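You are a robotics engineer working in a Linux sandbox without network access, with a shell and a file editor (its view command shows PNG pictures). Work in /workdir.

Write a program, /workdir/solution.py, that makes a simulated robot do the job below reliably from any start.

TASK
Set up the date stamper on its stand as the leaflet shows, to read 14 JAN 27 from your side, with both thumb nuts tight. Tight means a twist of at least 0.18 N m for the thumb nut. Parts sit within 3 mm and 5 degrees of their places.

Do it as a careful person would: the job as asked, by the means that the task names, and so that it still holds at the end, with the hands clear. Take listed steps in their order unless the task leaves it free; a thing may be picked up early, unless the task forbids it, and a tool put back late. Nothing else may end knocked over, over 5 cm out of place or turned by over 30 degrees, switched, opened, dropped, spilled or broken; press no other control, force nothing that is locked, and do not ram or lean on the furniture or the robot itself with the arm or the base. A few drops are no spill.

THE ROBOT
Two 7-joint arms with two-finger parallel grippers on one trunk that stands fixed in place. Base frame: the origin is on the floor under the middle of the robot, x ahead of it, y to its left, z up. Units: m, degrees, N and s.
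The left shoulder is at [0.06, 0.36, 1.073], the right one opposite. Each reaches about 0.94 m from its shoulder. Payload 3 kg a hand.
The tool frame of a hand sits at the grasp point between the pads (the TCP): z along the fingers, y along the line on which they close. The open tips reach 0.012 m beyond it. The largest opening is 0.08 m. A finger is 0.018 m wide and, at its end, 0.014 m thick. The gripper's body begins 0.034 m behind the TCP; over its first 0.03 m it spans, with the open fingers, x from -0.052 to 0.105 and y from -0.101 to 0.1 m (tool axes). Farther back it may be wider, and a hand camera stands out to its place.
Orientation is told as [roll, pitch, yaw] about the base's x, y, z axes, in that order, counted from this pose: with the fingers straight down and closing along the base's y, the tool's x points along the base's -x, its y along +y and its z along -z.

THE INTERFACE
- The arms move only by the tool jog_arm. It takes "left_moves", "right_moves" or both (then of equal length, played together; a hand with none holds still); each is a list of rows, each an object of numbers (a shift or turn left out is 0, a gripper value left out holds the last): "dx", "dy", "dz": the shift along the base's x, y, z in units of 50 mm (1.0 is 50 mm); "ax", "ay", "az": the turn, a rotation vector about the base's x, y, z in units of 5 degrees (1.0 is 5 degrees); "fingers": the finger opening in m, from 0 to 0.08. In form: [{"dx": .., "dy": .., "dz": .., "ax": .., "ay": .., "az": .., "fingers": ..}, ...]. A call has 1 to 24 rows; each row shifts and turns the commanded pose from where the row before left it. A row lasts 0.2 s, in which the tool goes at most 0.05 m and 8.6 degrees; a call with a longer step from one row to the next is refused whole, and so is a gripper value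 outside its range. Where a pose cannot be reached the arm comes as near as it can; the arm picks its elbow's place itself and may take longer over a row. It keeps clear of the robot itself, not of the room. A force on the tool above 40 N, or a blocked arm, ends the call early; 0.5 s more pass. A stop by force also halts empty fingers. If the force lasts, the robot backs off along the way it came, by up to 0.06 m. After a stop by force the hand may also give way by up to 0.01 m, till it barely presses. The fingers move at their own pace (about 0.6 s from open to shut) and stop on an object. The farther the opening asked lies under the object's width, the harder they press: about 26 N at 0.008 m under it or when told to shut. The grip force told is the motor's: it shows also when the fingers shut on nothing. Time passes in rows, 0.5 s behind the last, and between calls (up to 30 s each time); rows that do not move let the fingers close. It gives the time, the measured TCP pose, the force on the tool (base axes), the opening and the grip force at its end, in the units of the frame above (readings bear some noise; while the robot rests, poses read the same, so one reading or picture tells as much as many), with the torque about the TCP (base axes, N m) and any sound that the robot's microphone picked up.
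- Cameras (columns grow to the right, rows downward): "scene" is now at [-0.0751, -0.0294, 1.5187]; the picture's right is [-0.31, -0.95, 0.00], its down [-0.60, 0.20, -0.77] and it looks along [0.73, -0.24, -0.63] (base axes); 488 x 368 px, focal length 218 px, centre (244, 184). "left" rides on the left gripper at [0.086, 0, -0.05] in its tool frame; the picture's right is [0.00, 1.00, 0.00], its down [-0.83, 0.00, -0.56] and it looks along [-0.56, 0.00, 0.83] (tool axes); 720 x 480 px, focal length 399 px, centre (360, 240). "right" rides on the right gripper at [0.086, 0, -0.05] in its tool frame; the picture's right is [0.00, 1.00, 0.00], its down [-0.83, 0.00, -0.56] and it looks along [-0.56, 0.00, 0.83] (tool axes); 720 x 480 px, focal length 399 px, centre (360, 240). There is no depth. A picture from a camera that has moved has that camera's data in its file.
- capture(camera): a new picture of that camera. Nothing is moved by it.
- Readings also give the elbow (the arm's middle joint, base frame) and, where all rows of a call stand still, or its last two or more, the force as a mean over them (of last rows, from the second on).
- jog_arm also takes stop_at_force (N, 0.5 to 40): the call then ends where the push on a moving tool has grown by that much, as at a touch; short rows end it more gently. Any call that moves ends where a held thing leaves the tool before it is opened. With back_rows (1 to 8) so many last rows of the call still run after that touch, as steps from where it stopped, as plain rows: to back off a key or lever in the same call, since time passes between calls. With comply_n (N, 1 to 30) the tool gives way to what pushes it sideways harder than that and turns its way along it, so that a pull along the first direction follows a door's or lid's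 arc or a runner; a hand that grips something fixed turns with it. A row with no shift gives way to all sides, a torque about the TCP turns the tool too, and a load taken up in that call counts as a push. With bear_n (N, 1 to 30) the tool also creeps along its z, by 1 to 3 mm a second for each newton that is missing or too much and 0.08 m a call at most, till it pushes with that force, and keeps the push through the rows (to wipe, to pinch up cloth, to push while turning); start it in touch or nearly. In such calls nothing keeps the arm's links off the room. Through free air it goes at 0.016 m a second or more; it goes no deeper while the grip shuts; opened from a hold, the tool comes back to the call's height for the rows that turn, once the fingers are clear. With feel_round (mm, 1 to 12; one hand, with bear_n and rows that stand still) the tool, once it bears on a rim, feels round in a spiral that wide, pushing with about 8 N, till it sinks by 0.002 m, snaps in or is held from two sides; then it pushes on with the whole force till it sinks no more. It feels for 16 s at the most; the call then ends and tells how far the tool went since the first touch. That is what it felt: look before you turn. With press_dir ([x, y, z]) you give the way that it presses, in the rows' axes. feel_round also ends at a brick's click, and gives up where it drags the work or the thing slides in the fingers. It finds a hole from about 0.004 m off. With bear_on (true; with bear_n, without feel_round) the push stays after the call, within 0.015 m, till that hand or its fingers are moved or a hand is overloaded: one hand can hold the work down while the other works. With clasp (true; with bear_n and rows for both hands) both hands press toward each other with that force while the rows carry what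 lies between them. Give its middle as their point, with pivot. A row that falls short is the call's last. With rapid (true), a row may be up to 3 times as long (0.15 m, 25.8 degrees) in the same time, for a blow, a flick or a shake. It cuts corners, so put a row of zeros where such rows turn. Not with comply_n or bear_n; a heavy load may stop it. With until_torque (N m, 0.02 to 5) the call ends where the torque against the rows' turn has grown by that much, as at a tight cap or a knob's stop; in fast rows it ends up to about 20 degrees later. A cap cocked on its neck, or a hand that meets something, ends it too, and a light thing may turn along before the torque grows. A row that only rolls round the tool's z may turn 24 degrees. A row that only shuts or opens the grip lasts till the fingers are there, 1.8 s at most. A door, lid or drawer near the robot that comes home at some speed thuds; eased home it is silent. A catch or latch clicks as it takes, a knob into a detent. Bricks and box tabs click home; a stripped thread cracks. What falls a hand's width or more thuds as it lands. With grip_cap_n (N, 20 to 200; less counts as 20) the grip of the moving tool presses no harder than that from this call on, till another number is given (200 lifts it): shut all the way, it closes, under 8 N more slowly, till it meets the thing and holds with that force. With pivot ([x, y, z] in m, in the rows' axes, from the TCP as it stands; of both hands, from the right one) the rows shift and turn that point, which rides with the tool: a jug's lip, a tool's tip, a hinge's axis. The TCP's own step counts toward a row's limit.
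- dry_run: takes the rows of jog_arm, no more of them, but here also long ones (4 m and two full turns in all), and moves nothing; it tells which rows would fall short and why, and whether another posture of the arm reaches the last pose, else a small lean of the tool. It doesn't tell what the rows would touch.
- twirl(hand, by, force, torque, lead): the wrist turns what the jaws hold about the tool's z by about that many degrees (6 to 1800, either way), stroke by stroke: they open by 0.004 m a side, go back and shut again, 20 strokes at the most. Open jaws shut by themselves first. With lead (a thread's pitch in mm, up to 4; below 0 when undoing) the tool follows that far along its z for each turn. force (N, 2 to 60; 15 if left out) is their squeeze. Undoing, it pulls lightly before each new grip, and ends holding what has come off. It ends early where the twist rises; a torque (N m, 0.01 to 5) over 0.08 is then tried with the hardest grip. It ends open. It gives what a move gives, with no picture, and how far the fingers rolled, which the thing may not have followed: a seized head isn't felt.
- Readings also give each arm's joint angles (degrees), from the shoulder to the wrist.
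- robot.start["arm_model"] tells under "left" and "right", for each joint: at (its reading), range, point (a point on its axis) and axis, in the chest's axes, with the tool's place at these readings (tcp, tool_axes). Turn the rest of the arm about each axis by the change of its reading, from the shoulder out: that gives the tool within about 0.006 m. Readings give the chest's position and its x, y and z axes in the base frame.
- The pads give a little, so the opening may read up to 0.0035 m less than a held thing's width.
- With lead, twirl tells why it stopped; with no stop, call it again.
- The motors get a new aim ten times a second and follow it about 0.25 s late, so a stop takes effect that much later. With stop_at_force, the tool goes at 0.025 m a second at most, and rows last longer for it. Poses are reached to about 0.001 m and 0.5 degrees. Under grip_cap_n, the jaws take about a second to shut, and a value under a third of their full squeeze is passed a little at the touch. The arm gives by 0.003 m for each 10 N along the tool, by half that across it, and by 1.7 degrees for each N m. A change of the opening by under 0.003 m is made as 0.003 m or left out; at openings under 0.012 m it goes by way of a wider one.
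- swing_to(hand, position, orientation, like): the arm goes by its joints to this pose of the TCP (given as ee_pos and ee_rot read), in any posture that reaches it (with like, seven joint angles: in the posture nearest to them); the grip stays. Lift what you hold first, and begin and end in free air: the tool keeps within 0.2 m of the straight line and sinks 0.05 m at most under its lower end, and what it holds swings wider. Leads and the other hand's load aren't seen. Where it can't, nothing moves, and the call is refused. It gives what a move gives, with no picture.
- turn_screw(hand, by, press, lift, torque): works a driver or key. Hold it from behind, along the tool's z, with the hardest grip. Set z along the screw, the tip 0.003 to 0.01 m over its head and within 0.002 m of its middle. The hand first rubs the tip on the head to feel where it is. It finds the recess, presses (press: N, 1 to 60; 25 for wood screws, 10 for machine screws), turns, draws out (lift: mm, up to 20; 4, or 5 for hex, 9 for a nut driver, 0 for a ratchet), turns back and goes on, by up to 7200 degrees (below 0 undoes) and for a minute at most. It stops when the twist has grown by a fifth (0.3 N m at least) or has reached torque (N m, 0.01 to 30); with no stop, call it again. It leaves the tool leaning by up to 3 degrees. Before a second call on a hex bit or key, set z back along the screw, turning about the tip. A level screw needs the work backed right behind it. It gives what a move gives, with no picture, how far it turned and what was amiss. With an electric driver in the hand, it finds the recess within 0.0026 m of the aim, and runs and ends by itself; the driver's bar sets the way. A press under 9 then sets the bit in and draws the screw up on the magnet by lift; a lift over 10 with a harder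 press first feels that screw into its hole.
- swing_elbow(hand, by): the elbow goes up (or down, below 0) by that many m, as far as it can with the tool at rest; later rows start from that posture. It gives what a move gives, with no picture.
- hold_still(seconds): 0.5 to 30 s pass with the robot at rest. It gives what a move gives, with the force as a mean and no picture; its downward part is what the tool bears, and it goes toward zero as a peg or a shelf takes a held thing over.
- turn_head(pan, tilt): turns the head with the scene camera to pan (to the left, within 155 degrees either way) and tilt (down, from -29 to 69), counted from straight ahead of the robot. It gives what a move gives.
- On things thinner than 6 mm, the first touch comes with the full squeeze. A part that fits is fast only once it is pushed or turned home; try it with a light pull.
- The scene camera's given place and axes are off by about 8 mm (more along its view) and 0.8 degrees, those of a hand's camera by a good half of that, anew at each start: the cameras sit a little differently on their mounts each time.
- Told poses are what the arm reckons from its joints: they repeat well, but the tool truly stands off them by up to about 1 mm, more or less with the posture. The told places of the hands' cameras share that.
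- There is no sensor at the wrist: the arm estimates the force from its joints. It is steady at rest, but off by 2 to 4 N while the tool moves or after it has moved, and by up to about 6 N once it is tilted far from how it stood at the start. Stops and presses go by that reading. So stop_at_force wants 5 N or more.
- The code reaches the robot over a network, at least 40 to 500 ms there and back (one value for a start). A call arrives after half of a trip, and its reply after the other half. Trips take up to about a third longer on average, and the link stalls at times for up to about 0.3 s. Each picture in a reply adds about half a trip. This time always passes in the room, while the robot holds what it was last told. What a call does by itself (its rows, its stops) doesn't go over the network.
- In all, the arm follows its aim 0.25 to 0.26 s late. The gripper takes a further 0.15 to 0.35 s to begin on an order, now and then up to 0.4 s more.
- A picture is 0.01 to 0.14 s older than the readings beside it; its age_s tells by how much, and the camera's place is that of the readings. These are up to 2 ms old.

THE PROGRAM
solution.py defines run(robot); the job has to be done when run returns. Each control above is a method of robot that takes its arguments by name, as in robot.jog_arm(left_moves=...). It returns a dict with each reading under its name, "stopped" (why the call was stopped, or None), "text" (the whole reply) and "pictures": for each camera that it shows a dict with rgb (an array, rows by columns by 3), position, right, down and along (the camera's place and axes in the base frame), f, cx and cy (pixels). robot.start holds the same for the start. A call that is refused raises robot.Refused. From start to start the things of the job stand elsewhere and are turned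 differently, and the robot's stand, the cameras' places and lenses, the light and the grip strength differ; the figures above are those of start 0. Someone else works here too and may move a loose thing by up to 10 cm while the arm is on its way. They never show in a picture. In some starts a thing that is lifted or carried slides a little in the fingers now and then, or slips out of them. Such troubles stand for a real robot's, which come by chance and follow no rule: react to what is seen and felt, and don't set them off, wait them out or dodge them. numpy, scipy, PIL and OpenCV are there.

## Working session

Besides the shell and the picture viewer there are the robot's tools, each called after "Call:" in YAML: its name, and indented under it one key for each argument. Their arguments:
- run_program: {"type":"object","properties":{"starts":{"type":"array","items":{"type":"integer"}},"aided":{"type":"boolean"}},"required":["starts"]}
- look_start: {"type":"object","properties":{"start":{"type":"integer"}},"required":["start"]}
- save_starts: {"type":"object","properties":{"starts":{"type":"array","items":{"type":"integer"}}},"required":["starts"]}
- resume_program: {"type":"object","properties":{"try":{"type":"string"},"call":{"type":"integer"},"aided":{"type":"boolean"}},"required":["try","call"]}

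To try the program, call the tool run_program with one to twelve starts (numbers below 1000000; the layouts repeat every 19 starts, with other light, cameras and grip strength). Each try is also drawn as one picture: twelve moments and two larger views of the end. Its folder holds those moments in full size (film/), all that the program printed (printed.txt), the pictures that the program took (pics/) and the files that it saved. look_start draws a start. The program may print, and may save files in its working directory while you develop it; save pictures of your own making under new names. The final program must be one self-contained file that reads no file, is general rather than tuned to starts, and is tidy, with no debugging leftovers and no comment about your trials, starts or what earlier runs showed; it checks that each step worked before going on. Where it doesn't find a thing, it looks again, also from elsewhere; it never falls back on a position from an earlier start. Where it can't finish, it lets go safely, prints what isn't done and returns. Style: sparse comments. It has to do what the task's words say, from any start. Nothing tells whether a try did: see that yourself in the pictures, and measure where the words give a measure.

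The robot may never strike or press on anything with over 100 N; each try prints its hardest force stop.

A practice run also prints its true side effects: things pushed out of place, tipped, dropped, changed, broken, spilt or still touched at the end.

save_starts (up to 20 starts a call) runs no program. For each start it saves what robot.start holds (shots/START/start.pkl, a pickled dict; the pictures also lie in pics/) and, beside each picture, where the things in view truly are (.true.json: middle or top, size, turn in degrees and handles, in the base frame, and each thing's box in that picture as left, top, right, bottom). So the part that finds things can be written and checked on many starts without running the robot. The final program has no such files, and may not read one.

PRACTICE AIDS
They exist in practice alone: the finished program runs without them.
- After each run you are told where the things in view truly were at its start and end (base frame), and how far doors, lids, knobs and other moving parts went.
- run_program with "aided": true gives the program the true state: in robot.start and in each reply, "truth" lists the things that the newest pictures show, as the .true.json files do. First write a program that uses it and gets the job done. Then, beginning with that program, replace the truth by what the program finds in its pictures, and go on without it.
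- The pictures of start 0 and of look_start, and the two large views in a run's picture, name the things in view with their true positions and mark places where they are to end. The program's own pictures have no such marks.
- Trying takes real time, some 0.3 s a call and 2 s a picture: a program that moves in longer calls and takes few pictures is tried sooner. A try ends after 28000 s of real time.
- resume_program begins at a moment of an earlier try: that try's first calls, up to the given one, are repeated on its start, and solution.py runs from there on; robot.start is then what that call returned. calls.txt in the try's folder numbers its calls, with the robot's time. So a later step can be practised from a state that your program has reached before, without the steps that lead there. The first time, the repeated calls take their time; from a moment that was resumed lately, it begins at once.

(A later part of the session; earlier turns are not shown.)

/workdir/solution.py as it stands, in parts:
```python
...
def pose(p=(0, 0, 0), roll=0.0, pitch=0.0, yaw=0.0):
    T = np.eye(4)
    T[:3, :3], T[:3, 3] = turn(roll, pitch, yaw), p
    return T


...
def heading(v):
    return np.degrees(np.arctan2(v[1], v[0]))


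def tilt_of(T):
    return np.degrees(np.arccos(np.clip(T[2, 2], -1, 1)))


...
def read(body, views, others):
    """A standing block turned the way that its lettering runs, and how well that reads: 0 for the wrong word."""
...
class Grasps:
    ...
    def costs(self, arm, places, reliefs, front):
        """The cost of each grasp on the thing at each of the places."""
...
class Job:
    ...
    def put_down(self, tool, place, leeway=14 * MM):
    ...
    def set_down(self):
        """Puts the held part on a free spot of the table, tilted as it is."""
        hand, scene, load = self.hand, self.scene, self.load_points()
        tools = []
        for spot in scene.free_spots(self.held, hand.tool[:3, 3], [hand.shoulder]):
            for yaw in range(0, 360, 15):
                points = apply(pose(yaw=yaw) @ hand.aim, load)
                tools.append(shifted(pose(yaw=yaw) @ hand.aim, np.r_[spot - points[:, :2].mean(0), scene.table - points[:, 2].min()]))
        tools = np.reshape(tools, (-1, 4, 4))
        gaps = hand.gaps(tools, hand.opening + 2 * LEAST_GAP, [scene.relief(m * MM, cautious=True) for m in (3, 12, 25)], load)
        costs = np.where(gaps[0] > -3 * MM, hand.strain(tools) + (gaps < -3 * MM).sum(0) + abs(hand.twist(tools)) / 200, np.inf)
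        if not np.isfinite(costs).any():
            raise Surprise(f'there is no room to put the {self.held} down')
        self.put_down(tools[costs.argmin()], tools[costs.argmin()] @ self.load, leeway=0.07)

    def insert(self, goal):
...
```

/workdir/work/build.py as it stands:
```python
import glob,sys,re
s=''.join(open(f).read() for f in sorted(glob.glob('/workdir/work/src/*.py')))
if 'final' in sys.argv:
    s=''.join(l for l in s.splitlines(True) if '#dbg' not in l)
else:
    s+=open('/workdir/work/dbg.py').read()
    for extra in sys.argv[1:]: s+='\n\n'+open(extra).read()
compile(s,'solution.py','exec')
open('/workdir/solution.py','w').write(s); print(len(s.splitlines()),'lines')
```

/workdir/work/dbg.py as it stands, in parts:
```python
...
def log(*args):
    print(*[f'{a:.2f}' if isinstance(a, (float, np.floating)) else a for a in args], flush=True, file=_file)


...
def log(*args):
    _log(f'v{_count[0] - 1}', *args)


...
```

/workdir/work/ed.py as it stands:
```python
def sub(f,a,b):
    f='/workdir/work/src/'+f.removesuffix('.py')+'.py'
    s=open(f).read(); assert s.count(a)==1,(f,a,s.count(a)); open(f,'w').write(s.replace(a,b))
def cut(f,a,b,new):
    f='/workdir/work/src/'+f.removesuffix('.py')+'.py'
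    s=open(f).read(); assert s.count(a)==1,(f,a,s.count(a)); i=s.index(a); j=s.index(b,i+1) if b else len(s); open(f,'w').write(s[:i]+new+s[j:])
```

```bash
cd /workdir/work; cat src/c_fit.py src/f_plan.py
```

```text
# ---------------------------------------------------------------- pictures and edge fitting

TOOL_DOWN = pose(pitch=180)
CAMERA_MOUNT = pose((0.086, 0, -0.05), roll=-34.29, yaw=90)
MOUNT_SPREADS = [10, 10, 10, 0.45, 0.45, 0.45]


class View:
    """A hand camera's picture. All views share `mount` and `white`, so that calibrating corrects them all."""

    def __init__(self, picture, tool, opening, mount=CAMERA_MOUNT, white=None, held=()):
        self.rgb = np.asarray(picture['rgb'])
        self.image = cv2.GaussianBlur(self.rgb.astype(np.float32), (0, 0), 0.6)
        self.f = picture['f']
        self.centre = np.array([picture['cx'], picture['cy']]) - 0.5
        self.size = np.array(self.rgb.shape[1::-1])
        self.tool, self.opening, self.mount, self.white, self.held = tool, opening, mount, white, list(held)
        self.colours = {}
        grey = self.rgb.mean(2).astype(np.float32)
        self.grain = max(0.5, 1.5 * float(np.median(abs(grey - cv2.blur(grey, (5, 5))))))

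    @property
    def camera(self):
        return self.tool @ self.mount

    @property
    def eye(self):
        return self.camera[:3, 3]

    def pixels(self, seen):
        return self.centre + self.f * seen[..., :2] / np.maximum(seen[..., 2:], 1e-3)

    def project(self, points):
        return self.pixels(apply(inverse(self.camera), points))

    def scale(self, point):
        """Pixels to the millimetre at that point."""
        return self.f * MM / np.linalg.norm(point - self.eye)

    def inside(self, uv, margin=2):
        return ((uv >= margin) & (uv <= self.size - 1 - margin)).all(-1)

    def sample(self, uv, image=None):
        flat = uv.reshape(-1, *uv.shape[-2:]) if uv.ndim > 2 else uv[None]
        out = cv2.remap(self.image if image is None else image, flat.astype(np.float32), None, cv2.INTER_LINEAR,
                        borderMode=cv2.BORDER_REPLICATE)
        return out.reshape(uv.shape[:-1] + out.shape[2:])

    def own_bodies(self):
        return [(shape, self.tool @ T) for shape, T in finger_bodies(self.opening) + self.held]

    def clear(self):
        """1 where the picture shows the room, 0 on the hand and its load."""
        mask = np.pad(np.ones(self.size[::-1] - 12, np.float32), 6)
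        for shape, T in self.own_bodies():
            boxes = [list(itertools.product(*box)) for box in shape.boxes] if shape is PAD else [shape.skin]
            for points in boxes:
                cv2.fillConvexPoly(mask, cv2.convexHull(self.project(apply(T, points)).astype(np.int32)), 0)
        return mask

    def colour(self, name):
        if name not in self.colours:
            self.colours[name] = colour_match(self.image / self.white, name)
        return self.colours[name]

    def visible(self, points, bodies):
        eye = self.eye
        keep = self.inside(self.project(points))
        for shape, T in bodies:
            back = inverse(T)
            local, local_eye = apply(back, points), apply(back, eye)
            ray = unit(local - local_eye)
            near = keep & (np.linalg.norm(np.cross(ray, shape.middle - local_eye), axis=1) < shape.radius + MM)
            if near.any():
                keep[near] = ~shape.hides(local[near], local_eye)
        return keep

    def edges(self, shape, T, others=()):
        edges = shape.outline(apply(inverse(T), self.eye))
        return Edges(self, edges[self.visible(apply(T, edges[:, :3]), [(shape, T), *others, *self.own_bodies()])])


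class Edges:
    """Edge points of a body, and the edges that lie near them in a view."""

    def __init__(self, view, edges):
        self.view, self.points, self.along = view, edges[:, :3], edges[:, 3:]

    def search(self, to_camera, reach):
        view = self.view
        self.uv = view.pixels(apply(to_camera, self.points))
        along = unit(view.pixels(apply(to_camera, self.points + 0.1 * MM * self.along)) - self.uv)
        self.normal = along[:, ::-1] * (-1, 1)
        self.offsets = np.zeros((len(self.uv), 1))
        self.weights = np.zeros((len(self.uv), 1))
        if not len(self.uv):
            return self
        across = np.arange(-int(reach) - 2, int(reach) + 3.0)
        uv = (self.uv[:, None, None] + np.arange(-3, 4.0, 1.5)[:, None, None] * along[:, None, None]
              + across[:, None] * self.normal[:, None, None])
        profile = view.sample(uv).mean(1)
        slope = np.linalg.norm(profile[:, 2:] - profile[:, :-2], axis=2) / (2 * np.sqrt(3))
        a, b, c = slope[:, :-2], slope[:, 1:-1], slope[:, 2:]
        self.offsets = across[2:-2] + np.clip(0.5 * (a - c) / np.minimum(a - 2 * b + c, -1e-6), -0.5, 0.5)
        strength = np.maximum(b - 0.3 * view.grain - 0.3, 0)
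        self.weights = np.where((b >= a) & (b > c), strength / (strength + 1.5 + 0.02 * profile.mean(2)[:, 2:-2]), 0)
        return self

    def match(self, to_camera, width):
        """Per edge point: the distance in pixels from its likeliest picture edge, and that edge's weight."""
        moved = ((self.view.pixels(apply(to_camera, self.points)) - self.uv) * self.normal).sum(1)
        errors = moved[:, None] - self.offsets
        weights = self.weights * np.exp(-0.5 * (errors / width) ** 2)
        rows, best = np.arange(len(moved)), weights.argmax(1)
        return errors[rows, best], weights[rows, best]

    def jacobian(self, to_camera):
        """How the errors change with the twelve entries of to_camera."""
        seen = apply(to_camera, self.points)
        g = np.c_[self.normal, -(self.normal * seen[:, :2]).sum(1) / seen[:, 2]] * self.view.f / seen[:, 2:]
        return (g[:, :, None] * np.c_[self.points, np.ones(len(seen))][:, None]).reshape(-1, 12)


def align(edge_sets, transforms, x, spreads, widths):
    """Moves x until the edges, placed in their cameras by transforms(x), lie on the pictures' edges.

    spreads tell how far each unknown is expected to lie from zero."""
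    x = np.array(x, float)
    stiffness = 1 / np.square(spreads)
    for width in widths:
        for edges, T in zip(edge_sets, transforms(x)):
            edges.search(T, 2.5 * width + 1)
        for _ in range(3):
            now = np.array(transforms(x))
            change = np.array([np.array(transforms(x + 0.01 * e)) - now for e in np.eye(len(x))]) / 0.01
            H, g = np.diag(stiffness), stiffness * x
            for k, edges in enumerate(edge_sets):
                errors, weights = edges.match(now[k], width)
                J = edges.jacobian(now[k]) @ change[:, k, :3].reshape(-1, 12).T
                weights = weights / max(width, 1.0) ** 2
                H, g = H + (J.T * weights) @ J, g + J.T @ (weights * errors)
            x -= np.linalg.solve(H, g)
    return x



def finger_bodies(opening):
    return [(PAD, pose((0, opening / 2, 0))), (PAD, pose((0, -opening / 2, 0), yaw=180))]


def pad_edges(views):
    """The outline of the dark finger pads, in the median of pictures taken with one opening."""
    first = views[0]
    picture = dict(rgb=np.median([v.rgb for v in views], 0), f=first.f, cx=first.centre[0] + 0.5, cy=first.centre[1] + 0.5)
    lines = [((10.01, 8.83, -4.7), (10.01, 8.83, 8)), ((9, 7.77, -5.68), (-6.3, 7.77, -5.68)),
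             ((-7.29, 1, -5.68), (-7.29, 6.8, -5.68)), ((8, 2, 10.69), (8, 7.8, 10.69))]
    lines = np.array(lines) + (0, first.opening / 2 / MM, 0)
    outline = Shape(lines=np.r_[lines, lines * (1, -1, 1)], plain=[(0, 1, 0, 1, -200, -199)], step=0.6)
    return Edges(View(picture, np.eye(4), first.opening), outline.edges)


def seat_camera(pads):
    """Shift and turn of the camera on its mount (mm, degrees), told by where the pads show."""
    grey = pads.view.image.mean(2)
    dark = grey < 0.45 * np.median(grey)
    away = (ndimage.distance_transform_edt(dark) + ndimage.distance_transform_edt(~dark)).astype(np.float32)
    shifts = np.stack(np.meshgrid(*[np.arange(-n, n + 1, 2.0) for n in (20, 20, 36)]), -1).reshape(-1, 3)
    uv = pads.view.pixels(apply(inverse(CAMERA_MOUNT), pads.points[::3]) - shifts[:, None] * MM)
    misfit = np.where(pads.view.inside(uv), np.minimum(pads.view.sample(uv, away), 10), 6).mean(1)
    x = np.r_[CAMERA_MOUNT[:3, :3] @ shifts[misfit.argmin()], 0, 0, 0]
    return align([pads], lambda x: [inverse(nudged(CAMERA_MOUNT, x))], x, MOUNT_SPREADS, (4, 3, 2, 1))


# ---------------------------------------------------------------- planning grasps

FINGER = Shape(plain=[(-9.5, 9.5, 0, 15, -6, 12), (-10, 10, 3, 21, -14, -6), (-11, 11, 6, 29, -34, -14)]).surface(6 * MM)
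PALM = Shape(plain=[(-24, 24, -103, 103, -46, -34), (-33, 33, -103, 103, -80, -46), (-54, -33, -16, 16, -82, -42),
                    (66, 111, -21, 21, -77, -38)]).surface(7 * MM)
PALM = PALM[(PALM[:, 2] > -0.076) & ((abs(PALM[:, 1]) < 0.102) | (PALM[:, 2] > -0.05))]
BALL = unit(np.array([p for p in itertools.product((-1, 0, 1), repeat=3) if p[2] < 0], float))
ANGLES, STEPS = np.arange(0, 360, 5), np.arange(-6, 7)
LEAST_GAP = 5 * MM


class Arm:
    """What an arm can reach, and how far its hand stays from things."""

    def __init__(self, side):
        self.side, self.sign = side, 1 if side == 'left' else -1
        self.shoulder = np.array([0.06, 0.36 * self.sign, 1.073])
        self.shunned = []

    def wrist(self, tools):
        z = tools[..., :3, 2]
        behind = tools[..., :3, 3] - 0.207 * z
        inward = self.shoulder - behind
        return behind + 0.088 * unit(inward - (inward * z).sum(-1, keepdims=True) * z)

    def twist(self, tools):
        """About how far the last joint stands from the middle of its range."""
        inward = self.wrist(tools) - tools[..., :3, 3]
        return wrap(heading([(inward * tools[..., :3, k]).sum(-1) for k in (0, 1)]) + 45 * self.sign)

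    def angles(self, tool):
        """The tool's lean from straight down as a rotation vector, and its yaw within the range of the last joint."""
        lean = unit(np.cross(-UP, tool[:3, 2])) * (180 - tilt_of(tool))
        rough = heading(tool[:3, 3] - self.shoulder) - 45 * self.sign + self.twist(tool)
        yaw = heading(Rotation.from_rotvec(-lean, degrees=True).apply(tool[:3, 1])) - 90
        return np.r_[lean, rough + wrap(yaw - rough)]

    def strain(self, tools):
        """0 where a pose is easily reached, growing toward the arm's limits and endless beyond."""
        stretch, off = np.linalg.norm(self.wrist(tools) - self.shoulder, axis=-1), abs(self.twist(tools))
        strain = np.maximum(stretch - 0.695, 0) / 0.006 + np.maximum(off - 135, 0) / 8
        strain[(stretch > 0.717) | (off > 157)] = np.inf
        for T, cost in self.shunned:
            strain[(abs(tools[:, :3, :3] - T[:3, :3]).max((1, 2)) < 0.13) & (abs(tools[:, :3, 3] - T[:3, 3]).max(1) < 0.03)] += cost
        return strain

    def gaps(self, tools, opening, reliefs, load=np.zeros((0, 3))):
        """For each relief and pose of the tool, by how much the hand and its load pass over."""
        finger = FINGER + (0, opening / 2, 0)
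        points = np.r_[PALM, finger, finger * (1, -1, 1), load].astype(np.float32)
        gaps = []
        for some in np.array_split(tools.astype(np.float32), len(tools) // 300 + 1):
            placed = points @ some[:, :3, :3].transpose(0, 2, 1) + some[:, None, :3, 3]
            placed = np.concatenate([placed, self.wrist(some)[:, None] + 0.07 * BALL], 1, dtype=np.float32)
            cells = Relief.cells(placed)
            gaps.append([(placed[..., 2] - relief.z[cells]).min(-1) for relief in reliefs])
        return np.concatenate(gaps, 1)

    def path(self, start, end, step=0.045, turn_step=8.0):
        """Poses from start (left out) to end, turning the way that the wrist allows."""
        a, b = [np.r_[T[:3, 3], self.angles(T)] for T in (start, end)]
        count = max(np.linalg.norm((b - a)[:3]) / step, 1.15 * np.linalg.norm((b - a)[3:]) / turn_step, 1)
        poses = []
        for x in np.linspace(a, b, int(np.ceil(count)) + 1)[1:]:
            T = pose(x[:3], yaw=x[6]) @ TOOL_DOWN
            T[:3, :3] = Rotation.from_rotvec(x[3:6], degrees=True).as_matrix() @ T[:3, :3]
            poses.append(T)
        return poses

    def free_arc(self, point, opening, relief):
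        """The upright tool at that point, turned so that it can roll far clockwise, and by how many degrees."""
        tools = np.array([pose(point, yaw=-yaw) @ TOOL_DOWN for yaw in ANGLES])
        free = np.isfinite(self.strain(tools)) & (abs(self.twist(tools)) < 145) & (self.gaps(tools, opening, [relief])[0] > 4.5 * MM)
        runs = [np.argmin(np.roll(free, -k)) for k in range(len(free))]
        arc = min(5 * (max(runs) - 1), 180)
        return tools[(np.argmax(runs) + (max(runs) - 1 - arc // 5) // 2) % len(tools)], arc


# A line on which the fingers may close, in a thing's frame (mm, degrees). `final` is the cost of assembling the thing
# held so from straight above; `aside` is how far the line passes from the pads' middle.
Axis = collections.namedtuple('Axis', 'point width yaw final roll aside', defaults=(0, np.inf, 0, 0))


class Grasps:
    """Poses of the tool in a thing's frame: all round each axis, and set back from it."""

    def __init__(self, setback, axes):
        rows = [(pose(np.multiply(axis.point, MM), roll=axis.roll, yaw=axis.yaw) @ TOOL_DOWN @ pose(yaw=flip) @ pose(pitch=angle)
                 @ pose((axis.aside * MM, 0, -setback * MM)), axis.width * MM, np.inf if angle else axis.final, abs(axis.aside))
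                for axis in axes for flip in (0, 180) for angle in ANGLES]
        self.poses, self.widths, self.final, self.risks = map(np.array, zip(*rows))

    def costs(self, arm, places, reliefs, front):
        """The cost of each grasp on the thing at each of the places."""
        tools = np.array(places)[:, None] @ self.poses
        costs = np.full(tools.shape[:2], np.inf)
        usable = (tools[..., 2, 2] < -0.4) & (abs(tools[..., 2, 1]) < 0.55)
        if usable.any():
            costs[usable] = arm.strain(tools[usable]) + np.degrees(np.arccos(np.clip(-tools[usable][:, 2, 2], -1, 1))) / 15
        # What slips out near the table's edge, or out of fingers that point to it, may fall to the floor.
        costs += np.clip(5 - (tools[..., 0, 3] + 0.12 * tools[..., 0, 2] - front) / 0.03, 0, 10) + self.risks
        for width in np.unique(self.widths):
            chosen = np.isfinite(costs) & (self.widths == width)
            if chosen.any():
                tight, wide = arm.gaps(tools[chosen], width + 2 * LEAST_GAP, reliefs)
                costs[chosen] += np.where(tight > 1.2 * MM, 2 * (wide < 0) + np.clip(1 - tight / 0.005, 0, 1), np.inf)
        return costs

    def turned(self, steps):
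        """For each grasp, the one that lies so many steps farther round its axis."""
        return np.roll(np.arange(len(self.poses)).reshape(-1, len(ANGLES)), -steps, 1).ravel()


def block_grasps(length):
    return Grasps(7.4, [Axis((0, 0, 24.6), 20.7, final=0), Axis((0, 0, 24.6), length, 90),
                        Axis((0, 0, 18), 20.7), Axis((0, 0, 15.5), 31, roll=90)])


GRASPS = {
    FRAME: Grasps(8, [Axis((x, 0, z), 40, final=abs(x) / 8 + z - 7) for x in (0, -15, 15, -30, 30) for z in (7, 10, 12.5)]),
    DAY: block_grasps(21.6), MONTH: block_grasps(30.7), YEAR: block_grasps(21.6),
    HANDLE: Grasps(5, [Axis((0, 0, 40), 31.6, yaw, abs(yaw - 90) / 45) for yaw in range(0, 180, 10)]),
    NUT: Grasps(9.1, [Axis((0, 0, 8.4), 26, yaw, 0) for yaw in range(0, 180, 15)] + [Axis((0, 0, 6.2), 12.4, roll=90)]
                + [Axis((0, 0, 6.6), 26, yaw, aside=aside) for yaw in range(0, 180, 30) for aside in (-6, 6)])}
HOLDS = {FRAME: [(0, 0, 7), *[(x, 0, 34) for x in STUDS]], HANDLE: [(0, 0, 40), (-45, 0, 3), (45, 0, 3)]}
Move = collections.namedtuple('Move', 'cost arm grasp width place tool final')


def resting_places(scene, name, arms, rests, relief):
    shape, places = KINDS[name].shape, []
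    middle = scene.bodies[name].middle
    spots = [middle[:2], *scene.free_spots(name, middle, [arm.shoulder for arm in arms], 4)]
    for spot, (rest, period), half in itertools.product(spots, rests, (0, 180)):
        if period == 360 or not half:
            rest = rest @ pose(yaw=half)
            rest = shifted(rest, (*-apply(rest, shape.middle)[:2], 0))
            places += [pose((*spot, scene.table), yaw=yaw) @ rest for yaw in range(0, 360, 30)]
    skins = [apply(T, shape.skin) for T in places]
    return [T for T, skin in zip(places, skins) if relief.gap(skin) > -MM and skin[:, 0].min() > scene.front]


def leeway_of(kind, T):
    """From how many degrees off a thing that is let go settles into that rest."""
    on_side = 45 < tilt_of(T) < 135
    if kind is NUT:
        return 15 if on_side else 30
    return 30 if on_side and kind.ink is not None else 10


def plan_move(scene, name, goals, main, helper, direct=True):
    """The next move that brings a part to one of its goals, by way of other places on the table where it must."""
    body = scene.bodies[name]
    grasps = GRASPS[body.kind]
    reliefs = scene.relief(2 * MM, name), scene.relief(8 * MM, name, cautious=True)
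    costs = functools.partial(grasps.costs, reliefs=reliefs, front=scene.front)
    here = {arm: costs(arm, [body.T])[0] for arm in (main, helper)}
    there = costs(main, goals) + grasps.final
    total = here[main] + there
    if direct and np.isfinite(total).any():
        k, g = np.unravel_index(total.argmin(), total.shape)
        return Move(total.min(), main, grasps.poses[g], grasps.widths[g], goals[k], goals[k] @ grasps.poses[g], True)
    turned = np.array([grasps.turned(steps) for steps in STEPS])
    for rests in body.kind.rests[:1], body.kind.rests:
        moves = []
        for arm in main, helper:
            places = resting_places(scene, name, {main, arm}, rests, reliefs[1]) if np.isfinite(here[arm]).any() else []
            if not places:
                continue
            taking = costs(main, places)
            limits = [leeway_of(body.kind, T) for T in places]
            settling = np.where(5 * abs(STEPS[:, None]) <= limits, 2 * abs(STEPS[:, None]), np.inf)
            onward = there.min(0)
            for giver in main, main, arm:
                leaving = taking if giver is main else costs(giver, places) + 3
                via = leaving[:, turned].swapaxes(0, 1) + (settling + (taking + onward).min(1) + 10)[..., None]
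                onward = np.minimum(onward, via.min((0, 1)))
            away = [np.linalg.norm(apply(T, body.kind.shape.middle)[:2] - body.middle[:2]) > 10 * MM for T in places]
            total = via + here[arm] + 4 * np.array(away)[:, None]
            steps, k, g = np.unravel_index(total.argmin(), total.shape)
            tool = places[k] @ grasps.poses[turned[steps, g]]
            moves.append(Move(total.min(), arm, grasps.poses[g], grasps.widths[g], places[k], tool, False))
        if any(np.isfinite(move.cost) for move in moves):
            return min(moves, key=lambda move: move.cost)
    return None


def plan_rescue(scene, name, arms):
    """Any grip that gets hold of a part that is hemmed in, even one that turns it as the fingers close."""
    body = scene.bodies[name]
    cloud, axes = apply(body.T, body.kind.shape.cloud) / MM, []
    holds = apply(body.T, np.multiply(HOLDS[body.kind], MM)) if body.kind in HOLDS else body.middle[None]
    for hold, yaw, rise in itertools.product(holds / MM, range(0, 180, 10), (0, 4)):
        x, y, z = ((cloud - hold) @ turn(yaw=yaw)).T
        y = y[(abs(x) < 12) & (abs(y) < 45) & (z > rise - 8)]
        if len(y) and np.ptp(y) < 52:
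            point = hold + turn(yaw=yaw) @ (0, (y.min() + y.max()) / 2, rise)
            axes += [Axis(point, 3 * np.ceil(np.ptp(y) / 3), yaw, aside=aside) for aside in (0, -5, 5)]
    grasps = Grasps(5, axes)
    reliefs = scene.relief(2 * MM), scene.relief(8 * MM, name, cautious=True)
    for arm in arms:
        costs = grasps.costs(arm, [np.eye(4)], reliefs, scene.front)[0]
        costs += (grasps.widths + np.linalg.norm(grasps.poses[:, :2, 3] - body.middle[:2], axis=1)) / 0.004
        tool = grasps.poses[costs.argmin()]
        if np.isfinite(costs.min()):
            return Move(costs.min(), arm, inverse(body.T) @ tool, grasps.widths[costs.argmin()], None, tool, False)
    return None
```

```bash
cd /workdir/work; python3 - <<'EOF'
from ed import *
sub('h_job','''        self.put_down(tools[costs.argmin()], tools[costs.argmin()] @ self.load, leeway=0.07)
''','''        place = tools[costs.argmin()] @ self.load
        if tilt_of(place) < 12:
            place = pose((*place[:2, 3], scene.table), yaw=heading(place[:, 0]))
        self.put_down(tools[costs.argmin()], place, leeway=0.07)
''')
EOF
python3 build.py; python3 -c "import ast;ast.parse(open('/workdir/solution.py').read())"
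```

```text
1763 lines
```

Call:
run_program:
  starts: [77,78,79,80,81,82]

```text
start 77: the program ran to its end; ended at 1045 s after 623 calls; force stops 0; side effects: none; picture: runs/030_start77/film.png
truly, at the start (base frame, m): stamp stand middle [0.769, -0.331, 0.747], turned -97.0 degrees; type frame middle [0.622, -0.281, 0.752], turned -67.0 degrees; month block middle [0.737, -0.147, 0.753], turned -8.0 degrees; day block middle [0.802, 0.042, 0.745], turned -13.0 degrees; year block middle [0.588, -0.113, 0.745], turned 10.0 degrees; stamp handle middle [0.741, -0.625, 0.757], turned -45.0 degrees; thumb nut middle [0.657, -0.393, 0.736], turned -105.0 degrees; thumb nut middle [0.725, -0.469, 0.736], turned -35.0 degrees; year block middle [0.673, -0.04, 0.753], turned -90.0 degrees; day block middle [0.673, -0.15, 0.753], turned -90.0 degrees; pressing arm middle [0.625, 0.196, 0.751], turned -90.0 degrees; month block middle [0.728, -0.095, 0.753], turned -90.0 degrees; type board middle [0.7, -0.095, 0.734], turned -90.0 degrees; timer knob middle [0.74, 0.12, 0.738], turned -55.0 degrees; hinge pin middle [0.749, 0.21, 0.755], turned -90.0 degrees
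truly, at the end (base frame, m): stamp stand middle [0.769, -0.331, 0.747], turned -97.0 degrees; type frame middle [0.769, -0.331, 0.782], turned 83.0 degrees; month block middle [0.769, -0.331, 0.771], turned -98.0 degrees; day block middle [0.772, -0.301, 0.771], turned -97.0 degrees; year block middle [0.765, -0.36, 0.771], turned -98.0 degrees; stamp handle middle [0.769, -0.331, 0.814], turned 83.0 degrees; thumb nut middle [0.761, -0.39, 0.799], turned -72.0 degrees; thumb nut middle [0.776, -0.271, 0.8], turned -78.0 degrees; heating strip middle [0.62, 0.455, 0.748], turned -90.0 degrees; strip rest middle [0.62, 0.455, 0.738], turned -90.0 degrees; insulating bar middle [0.615, 0.665, 0.736], turned -90.0 degrees; pressing arm middle [0.625, 0.196, 0.751], turned -90.0 degrees; sealing machine body middle [0.76, 0.41, 0.781], turned -90.0 degrees
Trouble: the handle has slipped in the fingers
Trouble: the arm was stopped (stopped in row 4 (right hand): the held thing left the tool; the commanded pose is now the measured one)
Trouble: the arm was stopped (stopped in row 6 (right hand): the held thing left the tool; the commanded pose is now the measured one)
The stamper is set up, and both nuts are tight.

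start 78: the program ran to its end; ended at 947 s after 492 calls; force stops 0; side effects: none; picture: runs/030_start78/film.png
truly, at the start (base frame, m): stamp stand middle [0.771, -0.296, 0.747], turned -90.0 degrees; type frame middle [0.578, -0.24, 0.752], turned -95.0 degrees; month block middle [0.868, -0.036, 0.745], turned -104.0 degrees; day block middle [0.65, -0.301, 0.745], turned 41.0 degrees; year block middle [0.768, 0.061, 0.745], turned 70.0 degrees; stamp handle middle [0.772, -0.541, 0.757], turned -98.0 degrees; thumb nut middle [0.592, -0.426, 0.736], turned 70.0 degrees; thumb nut middle [0.615, -0.578, 0.736], turned -44.0 degrees; pressing arm middle [0.625, 0.196, 0.751], turned -90.0 degrees; year block middle [0.672, -0.04, 0.753], turned -90.0 degrees; day block middle [0.672, -0.15, 0.753], turned -90.0 degrees; hinge pin middle [0.749, 0.21, 0.755], turned -90.0 degrees; timer knob middle [0.74, 0.12, 0.738], turned -55.0 degrees; pin rest middle [0.749, 0.21, 0.743], turned -90.0 degrees; month block middle [0.727, -0.095, 0.753], turned -90.0 degrees; type board middle [0.7, -0.095, 0.734], turned -90.0 degrees
truly, at the end (base frame, m): stamp stand middle [0.771, -0.296, 0.747], turned -90.0 degrees; type frame middle [0.771, -0.296, 0.782], turned -90.0 degrees; month block middle [0.772, -0.296, 0.771], turned -90.0 degrees; day block middle [0.772, -0.267, 0.771], turned -90.0 degrees; year block middle [0.771, -0.325, 0.771], turned -91.0 degrees; stamp handle middle [0.772, -0.296, 0.814], turned 90.0 degrees; thumb nut middle [0.771, -0.356, 0.799], turned 112.0 degrees; heating strip middle [0.62, 0.455, 0.748], turned -90.0 degrees; strip rest middle [0.62, 0.455, 0.738], turned -90.0 degrees; insulating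 bar middle [0.615, 0.665, 0.736], turned -90.0 degrees; pressing arm middle [0.625, 0.196, 0.751], turned -90.0 degrees; sealing machine body middle [0.76, 0.41, 0.781], turned -90.0 degrees
Trouble: the month is not where it was
The stamper is set up, and both nuts are tight.

start 79: the program ran to its end; ended at 1163 s after 583 calls; force stops 0; side effects: none; picture: runs/030_start79/film.png
truly, at the start (base frame, m): stamp stand middle [0.744, -0.316, 0.747], turned -94.0 degrees; type frame middle [0.638, -0.273, 0.752], turned -81.0 degrees; month block middle [0.649, -0.102, 0.753], turned 52.0 degrees; day block middle [0.586, -0.133, 0.745], turned 150.0 degrees; year block middle [0.818, -0.032, 0.745], turned 169.0 degrees; stamp handle middle [0.682, -0.554, 0.757], turned 74.0 degrees; thumb nut middle [0.618, -0.393, 0.736], turned -85.0 degrees; thumb nut middle [0.681, -0.675, 0.736], turned -15.0 degrees; pressing arm middle [0.625, 0.196, 0.751], turned -90.0 degrees; year block middle [0.667, -0.036, 0.753], turned -90.0 degrees; timer knob middle [0.74, 0.12, 0.738], turned -55.0 degrees; hinge pin middle [0.749, 0.21, 0.755], turned -90.0 degrees; pin rest middle [0.749, 0.21, 0.743], turned -90.0 degrees; month block middle [0.722, -0.091, 0.753], turned -90.0 degrees; type board middle [0.694, -0.091, 0.734], turned -90.0 degrees; day block middle [0.667, -0.146, 0.753], turned -90.0 degrees
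truly, at the end (base frame, m): stamp stand middle [0.744, -0.316, 0.747], turned -94.0 degrees; type frame middle [0.745, -0.315, 0.782], turned 86.0 degrees; month block middle [0.745, -0.315, 0.771], turned -94.0 degrees; day block middle [0.747, -0.286, 0.771], turned -94.0 degrees; year block middle [0.743, -0.345, 0.771], turned -94.0 degrees; stamp handle middle [0.745, -0.315, 0.814], turned -95.0 degrees; thumb nut middle [0.749, -0.255, 0.799], turned -107.0 degrees; thumb nut middle [0.741, -0.375, 0.8], turned 115.0 degrees; heating strip middle [0.62, 0.455, 0.748], turned -90.0 degrees; strip rest middle [0.62, 0.455, 0.738], turned -90.0 degrees; insulating bar middle [0.615, 0.665, 0.736], turned -90.0 degrees; pressing arm middle [0.625, 0.196, 0.751], turned -90.0 degrees; sealing machine body middle [0.76, 0.41, 0.781], turned -90.0 degrees
Trouble: the arm was stopped (stopped in row 3 (right hand): the held thing left the tool; the commanded pose is now the measured one)
Trouble: the arm was stopped (stopped in row 7 (right hand): the held thing left the tool; the commanded pose is now the measured one)
Trouble: the arm was stopped (stopped in row 4 (right hand): the held thing left the tool; the commanded pose is now the measured one)
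The stamper is set up, and both nuts are tight.

start 80: the program ran to its end; ended at 831 s after 495 calls; force stops 0; side effects: none; picture: runs/030_start80/film.png
truly, at the start (base frame, m): stamp stand middle [0.734, -0.314, 0.747], turned -102.0 degrees; type frame middle [0.625, -0.305, 0.752], turned -90.0 degrees; month block middle [0.794, -0.189, 0.745], turned -23.0 degrees; day block middle [0.598, -0.11, 0.745], turned -41.0 degrees; year block middle [0.788, 0.026, 0.745], turned 49.0 degrees; stamp handle middle [0.733, -0.556, 0.757], turned -125.0 degrees; thumb nut middle [0.572, -0.294, 0.736], turned 39.0 degrees; thumb nut middle [0.711, -0.448, 0.736], turned -56.0 degrees; pressing arm middle [0.625, 0.196, 0.751], turned -90.0 degrees; year block middle [0.672, -0.04, 0.753], turned -90.0 degrees; timer knob middle [0.74, 0.12, 0.738], turned -55.0 degrees; day block middle [0.672, -0.15, 0.753], turned -90.0 degrees; type board middle [0.7, -0.095, 0.734], turned -90.0 degrees; hinge pin middle [0.749, 0.21, 0.755], turned -90.0 degrees; month block middle [0.727, -0.095, 0.753], turned -90.0 degrees; pin rest middle [0.749, 0.21, 0.743], turned -90.0 degrees
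truly, at the end (base frame, m): stamp stand middle [0.734, -0.314, 0.747], turned -102.0 degrees; type frame middle [0.734, -0.314, 0.782], turned -103.0 degrees; month block middle [0.734, -0.314, 0.771], turned -102.0 degrees; day block middle [0.741, -0.285, 0.771], turned -102.0 degrees; year block middle [0.728, -0.343, 0.771], turned -103.0 degrees; stamp handle middle [0.734, -0.314, 0.814], turned 78.0 degrees; thumb nut middle [0.747, -0.255, 0.8], turned 12.0 degrees; thumb nut middle [0.721, -0.372, 0.799], turned -67.0 degrees; heating strip middle [0.62, 0.455, 0.748], turned -90.0 degrees; strip rest middle [0.62, 0.455, 0.738], turned -90.0 degrees; insulating bar middle [0.615, 0.665, 0.736], turned -90.0 degrees; pressing arm middle [0.625, 0.196, 0.751], turned -90.0 degrees; sealing machine body middle [0.76, 0.41, 0.781], turned -90.0 degrees
The stamper is set up, and both nuts are tight.

start 81: the program ran to its end; ended at 954 s after 485 calls; force stops 0; side effects: none; picture: runs/030_start81/film.png
truly, at the start (base frame, m): stamp stand middle [0.766, -0.354, 0.747], turned -88.0 degrees; type frame middle [0.625, -0.323, 0.752], turned -97.0 degrees; month block middle [0.646, 0.024, 0.745], turned 113.0 degrees; day block middle [0.788, -0.072, 0.745], turned -88.0 degrees; year block middle [0.789, -0.204, 0.745], turned -137.0 degrees; stamp handle middle [0.71, -0.638, 0.757], turned -94.0 degrees; thumb nut middle [0.663, -0.463, 0.736], turned 103.0 degrees; thumb nut middle [0.59, -0.493, 0.736], turned 165.0 degrees; pressing arm middle [0.625, 0.196, 0.751], turned -90.0 degrees; year block middle [0.672, -0.04, 0.753], turned -90.0 degrees; timer knob middle [0.74, 0.12, 0.738], turned -55.0 degrees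; day block middle [0.672, -0.15, 0.753], turned -90.0 degrees; type board middle [0.7, -0.095, 0.734], turned -90.0 degrees; month block middle [0.727, -0.095, 0.753], turned -90.0 degrees; hinge pin middle [0.749, 0.21, 0.755], turned -90.0 degrees; pin rest middle [0.749, 0.21, 0.743], turned -90.0 degrees
truly, at the end (base frame, m): stamp stand middle [0.766, -0.354, 0.747], turned -88.0 degrees; type frame middle [0.766, -0.354, 0.782], turned 92.0 degrees; month block middle [0.767, -0.353, 0.771], turned -88.0 degrees; day block middle [0.766, -0.324, 0.771], turned -88.0 degrees; year block middle [0.768, -0.383, 0.771], turned -88.0 degrees; stamp handle middle [0.767, -0.353, 0.814], turned -88.0 degrees; thumb nut middle [0.764, -0.294, 0.799], turned -132.0 degrees; thumb nut middle [0.769, -0.414, 0.799], turned -107.0 degrees; heating strip middle [0.62, 0.455, 0.748], turned -90.0 degrees; strip rest middle [0.62, 0.455, 0.738], turned -90.0 degrees; insulating bar middle [0.615, 0.665, 0.736], turned -90.0 degrees; pressing arm middle [0.625, 0.196, 0.751], turned -90.0 degrees; sealing machine body middle [0.76, 0.41, 0.781], turned -90.0 degrees
Trouble: the handle has slipped in the fingers
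The stamper is set up, and both nuts are tight.

start 82: the program ran to its end; ended at 761 s after 445 calls; force stops 0; side effects: none; picture: runs/030_start82/film.png
truly, at the start (base frame, m): stamp stand middle [0.741, -0.374, 0.747], turned 110.0 degrees; type frame middle [0.601, -0.338, 0.752], turned -86.0 degrees; month block middle [0.602, -0.222, 0.745], turned 36.0 degrees; day block middle [0.796, -0.111, 0.745], turned -160.0 degrees; year block middle [0.612, -0.084, 0.745], turned -131.0 degrees; stamp handle middle [0.765, -0.688, 0.757], turned 138.0 degrees; thumb nut middle [0.644, -0.551, 0.736], turned -89.0 degrees; thumb nut middle [0.598, -0.5, 0.736], turned 168.0 degrees; year block middle [0.672, -0.09, 0.753], turned -90.0 degrees; timer knob middle [0.74, 0.07, 0.738], turned -55.0 degrees; month block middle [0.727, -0.145, 0.753], turned -90.0 degrees; type board middle [0.7, -0.145, 0.734], turned -90.0 degrees; pressing arm middle [0.625, 0.146, 0.751], turned -90.0 degrees; hinge pin middle [0.749, 0.16, 0.755], turned -90.0 degrees; day block middle [0.672, -0.2, 0.753], turned -90.0 degrees; pin rest middle [0.749, 0.16, 0.743], turned -90.0 degrees
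truly, at the end (base frame, m): stamp stand middle [0.741, -0.374, 0.747], turned 110.0 degrees; type frame middle [0.74, -0.374, 0.782], turned 110.0 degrees; month block middle [0.741, -0.374, 0.771], turned -70.0 degrees; day block middle [0.73, -0.347, 0.771], turned -70.0 degrees; year block middle [0.751, -0.402, 0.771], turned -70.0 degrees; stamp handle middle [0.741, -0.374, 0.814], turned 110.0 degrees; thumb nut middle [0.719, -0.318, 0.8], turned 119.0 degrees; thumb nut middle [0.761, -0.43, 0.799], turned -119.0 degrees; heating strip middle [0.62, 0.405, 0.748], turned -90.0 degrees; strip rest middle [0.62, 0.405, 0.738], turned -90.0 degrees; sealing machine body middle [0.76, 0.36, 0.781], turned -90.0 degrees
Trouble: the day is not where it was
The stamper is set up, and both nuts are tight.
```

```bash
cd /workdir/runs; for s in 77 81; do grep -n -B8 -A3 "has slipped" 030_start$s/log.txt | cut -c1-170; echo; done; grep -h "stroke \[.* .* .*\]" 030*/log.txt | cut -c1-140; grep -c sunk 030*/log.txt; grep -h "felt\|late\|short by" 030*/log.txt | cut -c1-150
```

```text
65-v43     confirm year 0.61 [-0.32 -0.16  0.  ] 0.05
66-v43 HANDLE 0.00 right lean 0.01 0.06 seat
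67-v44     confirm handle 0.72 [-0.43 -0.08  0.  ] 0.04
68-v45     confirm handle 0.76 [-0.42 -0.35 -0.  ] 0.01
69-v45   grip 30.70 33.00 [-0.5  0.9  0.5]
70-v46   in hand 0.75 [-0.1  -0.23  0.41] 0.36
71-v47     held 0.70 [-0.02 -0.    0.05] 0.05
72-v48     held 0.30 [-0.34  0.1   1.21] 0.77
73:v48 SURPRISE the handle has slipped in the fingers
74-v56     confirm leaflet 0.58 [ 0.36 -0.26  0.  ] 0.07
75-v56     confirm stand 0.70 [-0.21  0.66  0.01] 0.15
76-v56     confirm board 0.61 [ 0.2  -0.09 -0.01] 0.03

76-v49     confirm handle 0.76 [-0.15  0.14  0.  ] 0.17
77-v50     confirm handle 0.76 [ 0.27 -0.06  0.02] 0.09
78-v50   grip 30.50 38.00 [ 1.6  0.1 -0.2]
79-v51   in hand 0.77 [-0.08 -0.23  0.49] 0.36
80-v52     held 0.75 [ 0.09 -0.   -0.09] 0.16
81-v53     held 0.69 [-0.05  0.05 -0.  ] 0.17
82-v53     confirm frame 0.72 [ 0.08 -0.12  0.01] 0.05
83-v54     held 0.32 [-0.24  0.1   1.  ] 0.92
84:v54 SURPRISE the handle has slipped in the fingers
85-v62     confirm leaflet 0.74 [0.34 0.36 0.01] 0.07
86-v62     confirm stand 0.76 [0.24 0.29 0.01] 0.07
87-v62     confirm board 0.66 [ 0.47  0.12 -0.  ] 0.06

v143   stroke [0.29 0.22 0.2  0.21 0.12 0.16 0.07 0.26 0.39 0.41 0.32 0.2 ] sunk 3.30 0.10
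v146   stroke [ 0.05 -0.07 -0.05 -0.02  0.16  0.16  0.15  0.17  0.11  0.16  0.23  0.18] sunk 2.90 0.10
v149   stroke [0.26 0.39 0.28 0.32 0.19 0.06 0.14 0.11 0.18 0.45 0.33 0.33] sunk 3.50 0.10
v99   stroke [0.27 0.33 0.32 0.28 0.11 0.14 0.18 0.2  0.02 0.2  0.39 0.35] sunk 2.70 0.00
v102   stroke [ 0.35  0.36  0.25  0.27  0.04  0.17 -0.03  0.22  0.31  0.29  0.48  0.28] sunk 2.80 0.00
v106   stroke [0.15 0.49 0.55 0.39 0.33 0.3  0.29 0.15 0.33 0.58 0.48 0.32] sunk 3.60 0.00
v136   stroke [0.25 0.17 0.17 0.14 0.08 0.17 0.14 0.16 0.22 0.23 0.21 0.2 ] sunk 3.90 0.10
v139   stroke [ 0.1  -0.06  0.08  0.18  0.24  0.2   0.2   0.28  0.11  0.1   0.16  0.32] sunk 4.20 0.10
v142   stroke [ 0.18  0.22  0.14  0.07 -0.04  0.02  0.    0.18  0.21  0.21  0.18  0.21] sunk 3.80 0.10
v96   stroke [0.19 0.19 0.05 0.14 0.15 0.35 0.35 0.42 0.22 0.25 0.22 0.22] sunk 2.90 0.00
v99   stroke [0.41 0.54 0.33 0.21 0.25 0.18 0.12 0.21 0.39 0.43 0.39 0.3 ] sunk 3.10 0.00
v102   stroke [0.27 0.25 0.26 0.15 0.11 0.24 0.37 0.28 0.35 0.32 0.22 0.06] sunk 3.20 0.20
v104   stroke [-0.03  0.09  0.02  0.15  0.31  0.22  0.31  0.36  0.08  0.15  0.01  0.17] sunk 2.80 0.10
v107   stroke [ 0.2   0.33  0.33  0.54  0.44  0.38  0.16  0.14  0.06 -0.02  0.15  0.15] sunk 3.00 0.00
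v110   stroke [0.17 0.1  0.07 0.04 0.22 0.36 0.28 0.21 0.18 0.17 0.12 0.12] sunk 3.70 0.00
v90   stroke [ 0.23  0.25 -0.    0.12  0.2   0.24  0.14  0.02  0.18  0.19  0.15  0.11] sunk 3.70 0.00
v94   stroke [0.21 0.32 0.16 0.41 0.32 0.32 0.2  0.21 0.43 0.41 0.45 0.43] sunk 3.20 0.10
v97   stroke [0.11 0.16 0.2  0.18 0.26 0.36 0.29 0.1  0.27 0.36 0.34 0.1 ] sunk 3.90 0.00
030_start77/log.txt:17
030_start78/log.txt:18
030_start79/log.txt:13
030_start80/log.txt:21
030_start81/log.txt:15
030_start82/log.txt:14
v18   felt [0.74 0.5  6.33] [-0.5  1.1 -1.5]
v18   felt [0.54 0.3  6.33] [-0.9  1.  -0.9]
v56   felt [ 0.77 -0.06  7.87] [0.3 2.6 0.4]
v56   felt [0.47 0.04 7.87] [-0.2  1.7  0.1]
v106   short by [-0.02 -1.54  0.48] 0.57 [11.2, 30.3, -8.7, 102.5, 5.6, 47.4, 26.5] [0.3 1.1 0.5]
v14   short by [ 1.08 -0.91  0.72] 0.15 [18.9, 29.8, 4.0, 121.5, -4.4, 28.9, 56.9] [ 0.4 -0.7  2.1]
v28   short by [1.36 1.2  0.42] 0.24 [10.3, 66.0, 25.8, 58.9, -46.7, 47.8, -122.1] [-0.4 -1.6  1. ]
v38   short by [-0.8 -1.  -0.8] 0.00 [-24.1, 31.0, 8.5, 88.7, -5.0, 60.7, -22.4] [-0.8  0.   2.1]
v39   short by [ 0.9  1.4 -0.3] 0.30 [-3.6, 20.0, 3.6, 108.6, -1.9, 51.3, 72.9] [-0.1 -1.2  0.9]
v40   short by [-0.67 -1.38  0.98] 0.20 [8.4, 66.0, 28.5, 60.4, -50.3, 48.1, -120.4] [ 1.7 -1.5  0.4]
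v106   short by [0.7  1.63 0.16] 0.24 [-27.0, 55.1, 45.4, 88.6, -45.1, 55.7, -97.5] [ 1.4 -0.4  1. ]
v125   felt [ 0.42 -0.01  6.82] [-0.1 -1.2  2.1]
v7   short by [1.7  1.42 0.8 ] 0.27 [5.3, 49.1, 10.2, 88.5, -51.6, 28.8, -103.5] [ 1.5 -0.7 -1.1]
v26   short by [ 0.3   1.64 -0.33] 0.08 [-40.8, 60.5, 5.7, 66.9, 50.4, 72.2, 56.5] [ 3.  -1.  -1.3]
v31   short by [ 0.92 -1.22 -0.58] 0.17 [-38.6, 57.0, 19.0, 74.2, -20.4, 52.1, -135.4] [ 1.5 -0.5 -0.9]
v86   felt [ 0.22 -0.15  7.08] [ 0.2 -0.4 -0.5]
v7   short by [0.6  1.22 0.66] 0.25 [-15.2, 30.6, 17.9, 122.6, -18.6, 29.2, -66.3] [ 1.  -0.3 -0.1]
v18   felt [ 1.36 -0.32  6.11] [ 0.1 -0.3 -0.9]
v18   felt [ 1.26 -0.22  6.11] [ 0.2 -0.7 -0.5]
v62   felt [ 1.03 -1.11  4.42] [0.9 0.4 0.1]
v80   short by [ 0.94  0.28 -1.33] 0.32 [-14.4, 47.6, 24.4, 87.3, -23.3, 49.9, -127.0] [ 1.5 -0.3  0.3]
v4   short by [-1.5 -0.2  0.7] 0.22 [-3.4, 27.7, 7.1, 93.6, -3.9, 58.8, 5.0] [-1.9  1.   1.5]
v13   short by [-0.75 -0.64 -1.16] 0.15 [8.4, 46.9, -10.8, 94.4, 13.7, 40.0, 60.1] [ 0.3 -0.5 -2.1]
v71   short by [-0.21  1.04 -1.39] 0.35 [-23.5, 43.3, 30.7, 99.5, -29.5, 45.7, -143.3] [-2.   1.8  1.3]
v97   short by [-1.18  1.46 -0.07] 0.10 [-4.8, 25.5, 1.5, 110.0, -1.0, 44.5, 24.1] [0.1 0.5 0.7]
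```

```bash
cd /workdir/work; cat > t17.py <<'EOF'
import glob,re,numpy as np
rows=[]
for f in sorted(glob.glob('/workdir/runs/0[23]*/log.txt')):
    t=open(f).read()
    g=[float(x) for x in re.findall(r'grip [\d.]+ ([\d.]+)',t)]
    S=[np.array(x.split(),float) for x in re.findall(r'stroke \[(.*?)\]',t)]
    S=[s for s in S if len(s)>6]
    if S and g: rows.append((np.median(g),f.split('/')[-2],[round(s.mean(),2) for s in S],[round(s.max(),2) for s in S]))
for r in sorted(rows): print(r[0],r[1],'mean',*r[2],'peak',*r[3])
EOF
python3 t17.py; ls /workdir/runs | tail -30 | tr '\n' ' '; ls /workdir/work; cat ov2.py
```

```text
20.1 024_start33 mean 0.14 0.1 0.29 peak 0.31 0.21 0.41
20.1 026_start57 mean 0.14 0.11 0.18 peak 0.29 0.23 0.42
20.75 024_start23 mean 0.13 0.1 0.18 peak 0.24 0.3 0.31
20.9 026_start58 mean 0.22 0.15 0.16 peak 0.29 0.3 0.36
23.05 030_start82 mean 0.15 0.32 0.23 peak 0.25 0.45 0.36
23.85 028_start67 mean 0.22 0.1 0.15 peak 0.37 0.33 0.33
23.95 029_start74 mean 0.08 0.21 0.21 0.15 peak 0.15 0.35 0.35 0.21
24.0 027_start62 mean 0.13 0.1 0.11 peak 0.29 0.36 0.25
24.9 023_start11 mean 0.21 0.06 0.18 peak 0.29 0.21 0.36
26.0 027_start65 mean 0.17 0.2 0.24 peak 0.3 0.28 0.49
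26.0 030_start79 mean 0.18 0.16 0.13 peak 0.25 0.32 0.22
26.15 026_start60 mean 0.08 0.14 0.1 peak 0.23 0.3 0.33
26.15 029_start73 mean 0.14 0.01 0.08 peak 0.37 0.27 0.24
27.8 023_start10 mean 0.25 0.18 0.12 peak 0.48 0.4 0.27
29.1 024_start27 mean 0.28 0.16 0.22 peak 0.42 0.35 0.48
30.0 029_start72 mean 0.21 0.26 0.05 peak 0.37 0.48 0.19
30.0 029_start76 mean 0.19 0.15 0.26 peak 0.4 0.28 0.41
31.2 028_start69 mean 0.08 0.23 0.19 0.14 peak 0.17 0.4 0.28 0.28
32.1 028_start68 mean 0.23 0.23 0.25 peak 0.38 0.45 0.46
33.0 030_start77 mean 0.24 0.1 0.25 peak 0.41 0.23 0.45
33.2 023_start12 mean 0.28 0.14 0.34 peak 0.43 0.29 0.6
34.0 030_start78 mean 0.23 0.25 0.36 peak 0.39 0.48 0.58
36.1 026_start59 mean 0.26 0.25 0.3 peak 0.43 0.41 0.51
37.95 028_start63 mean 0.2 0.25 0.26 peak 0.31 0.52 0.62
38.0 029_start75 mean 0.18 0.19 0.25 peak 0.37 0.3 0.42
38.0 030_start81 mean 0.15 0.24 0.17 peak 0.36 0.54 0.36
40.1 030_start80 mean 0.23 0.31 0.24 peak 0.42 0.54 0.37
40.849999999999994 027_start66 mean 0.36 0.33 0.31 peak 0.53 0.53 0.59
41.8 023_start9 mean 0.25 0.4 0.2 peak 0.55 0.65 0.54
42.9 023_start16 mean 0.31 0.4 0.3 peak 0.57 0.55 0.63
42.95 023_start13 mean 0.39 0.3 0.26 peak 0.62 0.46 0.66
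43.0 027_start64 mean 0.19 0.19 0.25 peak 0.35 0.42 0.47
43.0 029_start71 mean 0.3 0.23 0.24 peak 0.42 0.48 0.43
44.8 027_start61 mean 0.27 0.36 0.24 peak 0.44 0.68 0.45
026_start39 026_start41 026_start57 026_start58 026_start59 026_start60 027_start61 027_start62 027_start63 027_start64 027_start65 027_start66 028_start44 028_start63 028_start67 028_start68 028_start69 028_start70 029_start71 029_start72 029_start73 029_start74 029_start75 029_start76 030_start77 030_start78 030_start79 030_start80 030_start81 030_start82 a.txt
b.txt
ba.py
bak
base.py
build.py
cal19.pkl
cmp.py
dbg.py
drop.py
e1.py
ed.py
exp1.py
fing.py
fit12.pkl
fit13.pkl
fit16.pkl
fit17.pkl
fit2.pkl
fit4.pkl
layouts.txt
leg.pkl
lib.py
measure.py
mem.py
mem2.py
ov.py
ov2.py
scene0.pkl
scene1.pkl
scene10.pkl
scene11.pkl
scene12.pkl
scene13.pkl
scene14.pkl
scene15.pkl
scene16.pkl
scene17.pkl
scene18.pkl
scene2.pkl
scene3.pkl
scene4.pkl
scene5.pkl
scene6.pkl
scene7.pkl
scene8.pkl
scene9.pkl
scenes.png
show.py
src
t1.py
t10.py
t11.py
t12.py
t13.py
t14.py
t15.py
t16.py
t17.py
t2.py
t3.py
t4.py
t5.py
t6.py
t7.py
t8.py
t9.py
u.py
v0.png
v1.png
v2.png
from lib import *
ims=[]
for a in sys.argv[1:]:
    run,k=a.split(':'); d,v,j,sc=get(run,int(k)); name=j['held']
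    j2=load(f'/workdir/runs/{run}/v{int(k)+1:03d}.pkl')['job']
    L=j2['load'] if j2['held']==name else j['load']
    v.held=[]; b=Body(KINDS[name],v.tool@L)
    e=v.edges(*b.solid,sc.solids(name)).search(inverse(v.camera)@b.T,4)
    im=np.zeros((400,400,3),np.uint8); q=draw(v,[e],s=3,size=400,gain=1.5); im[:q.shape[0],:q.shape[1]]=q[:400,:400]; cv2.putText(im,a[-12:],(5,390),0,0.6,(255,255,0),2); ims.append(im)
sheet(ims,3,'v0.png',1)
```

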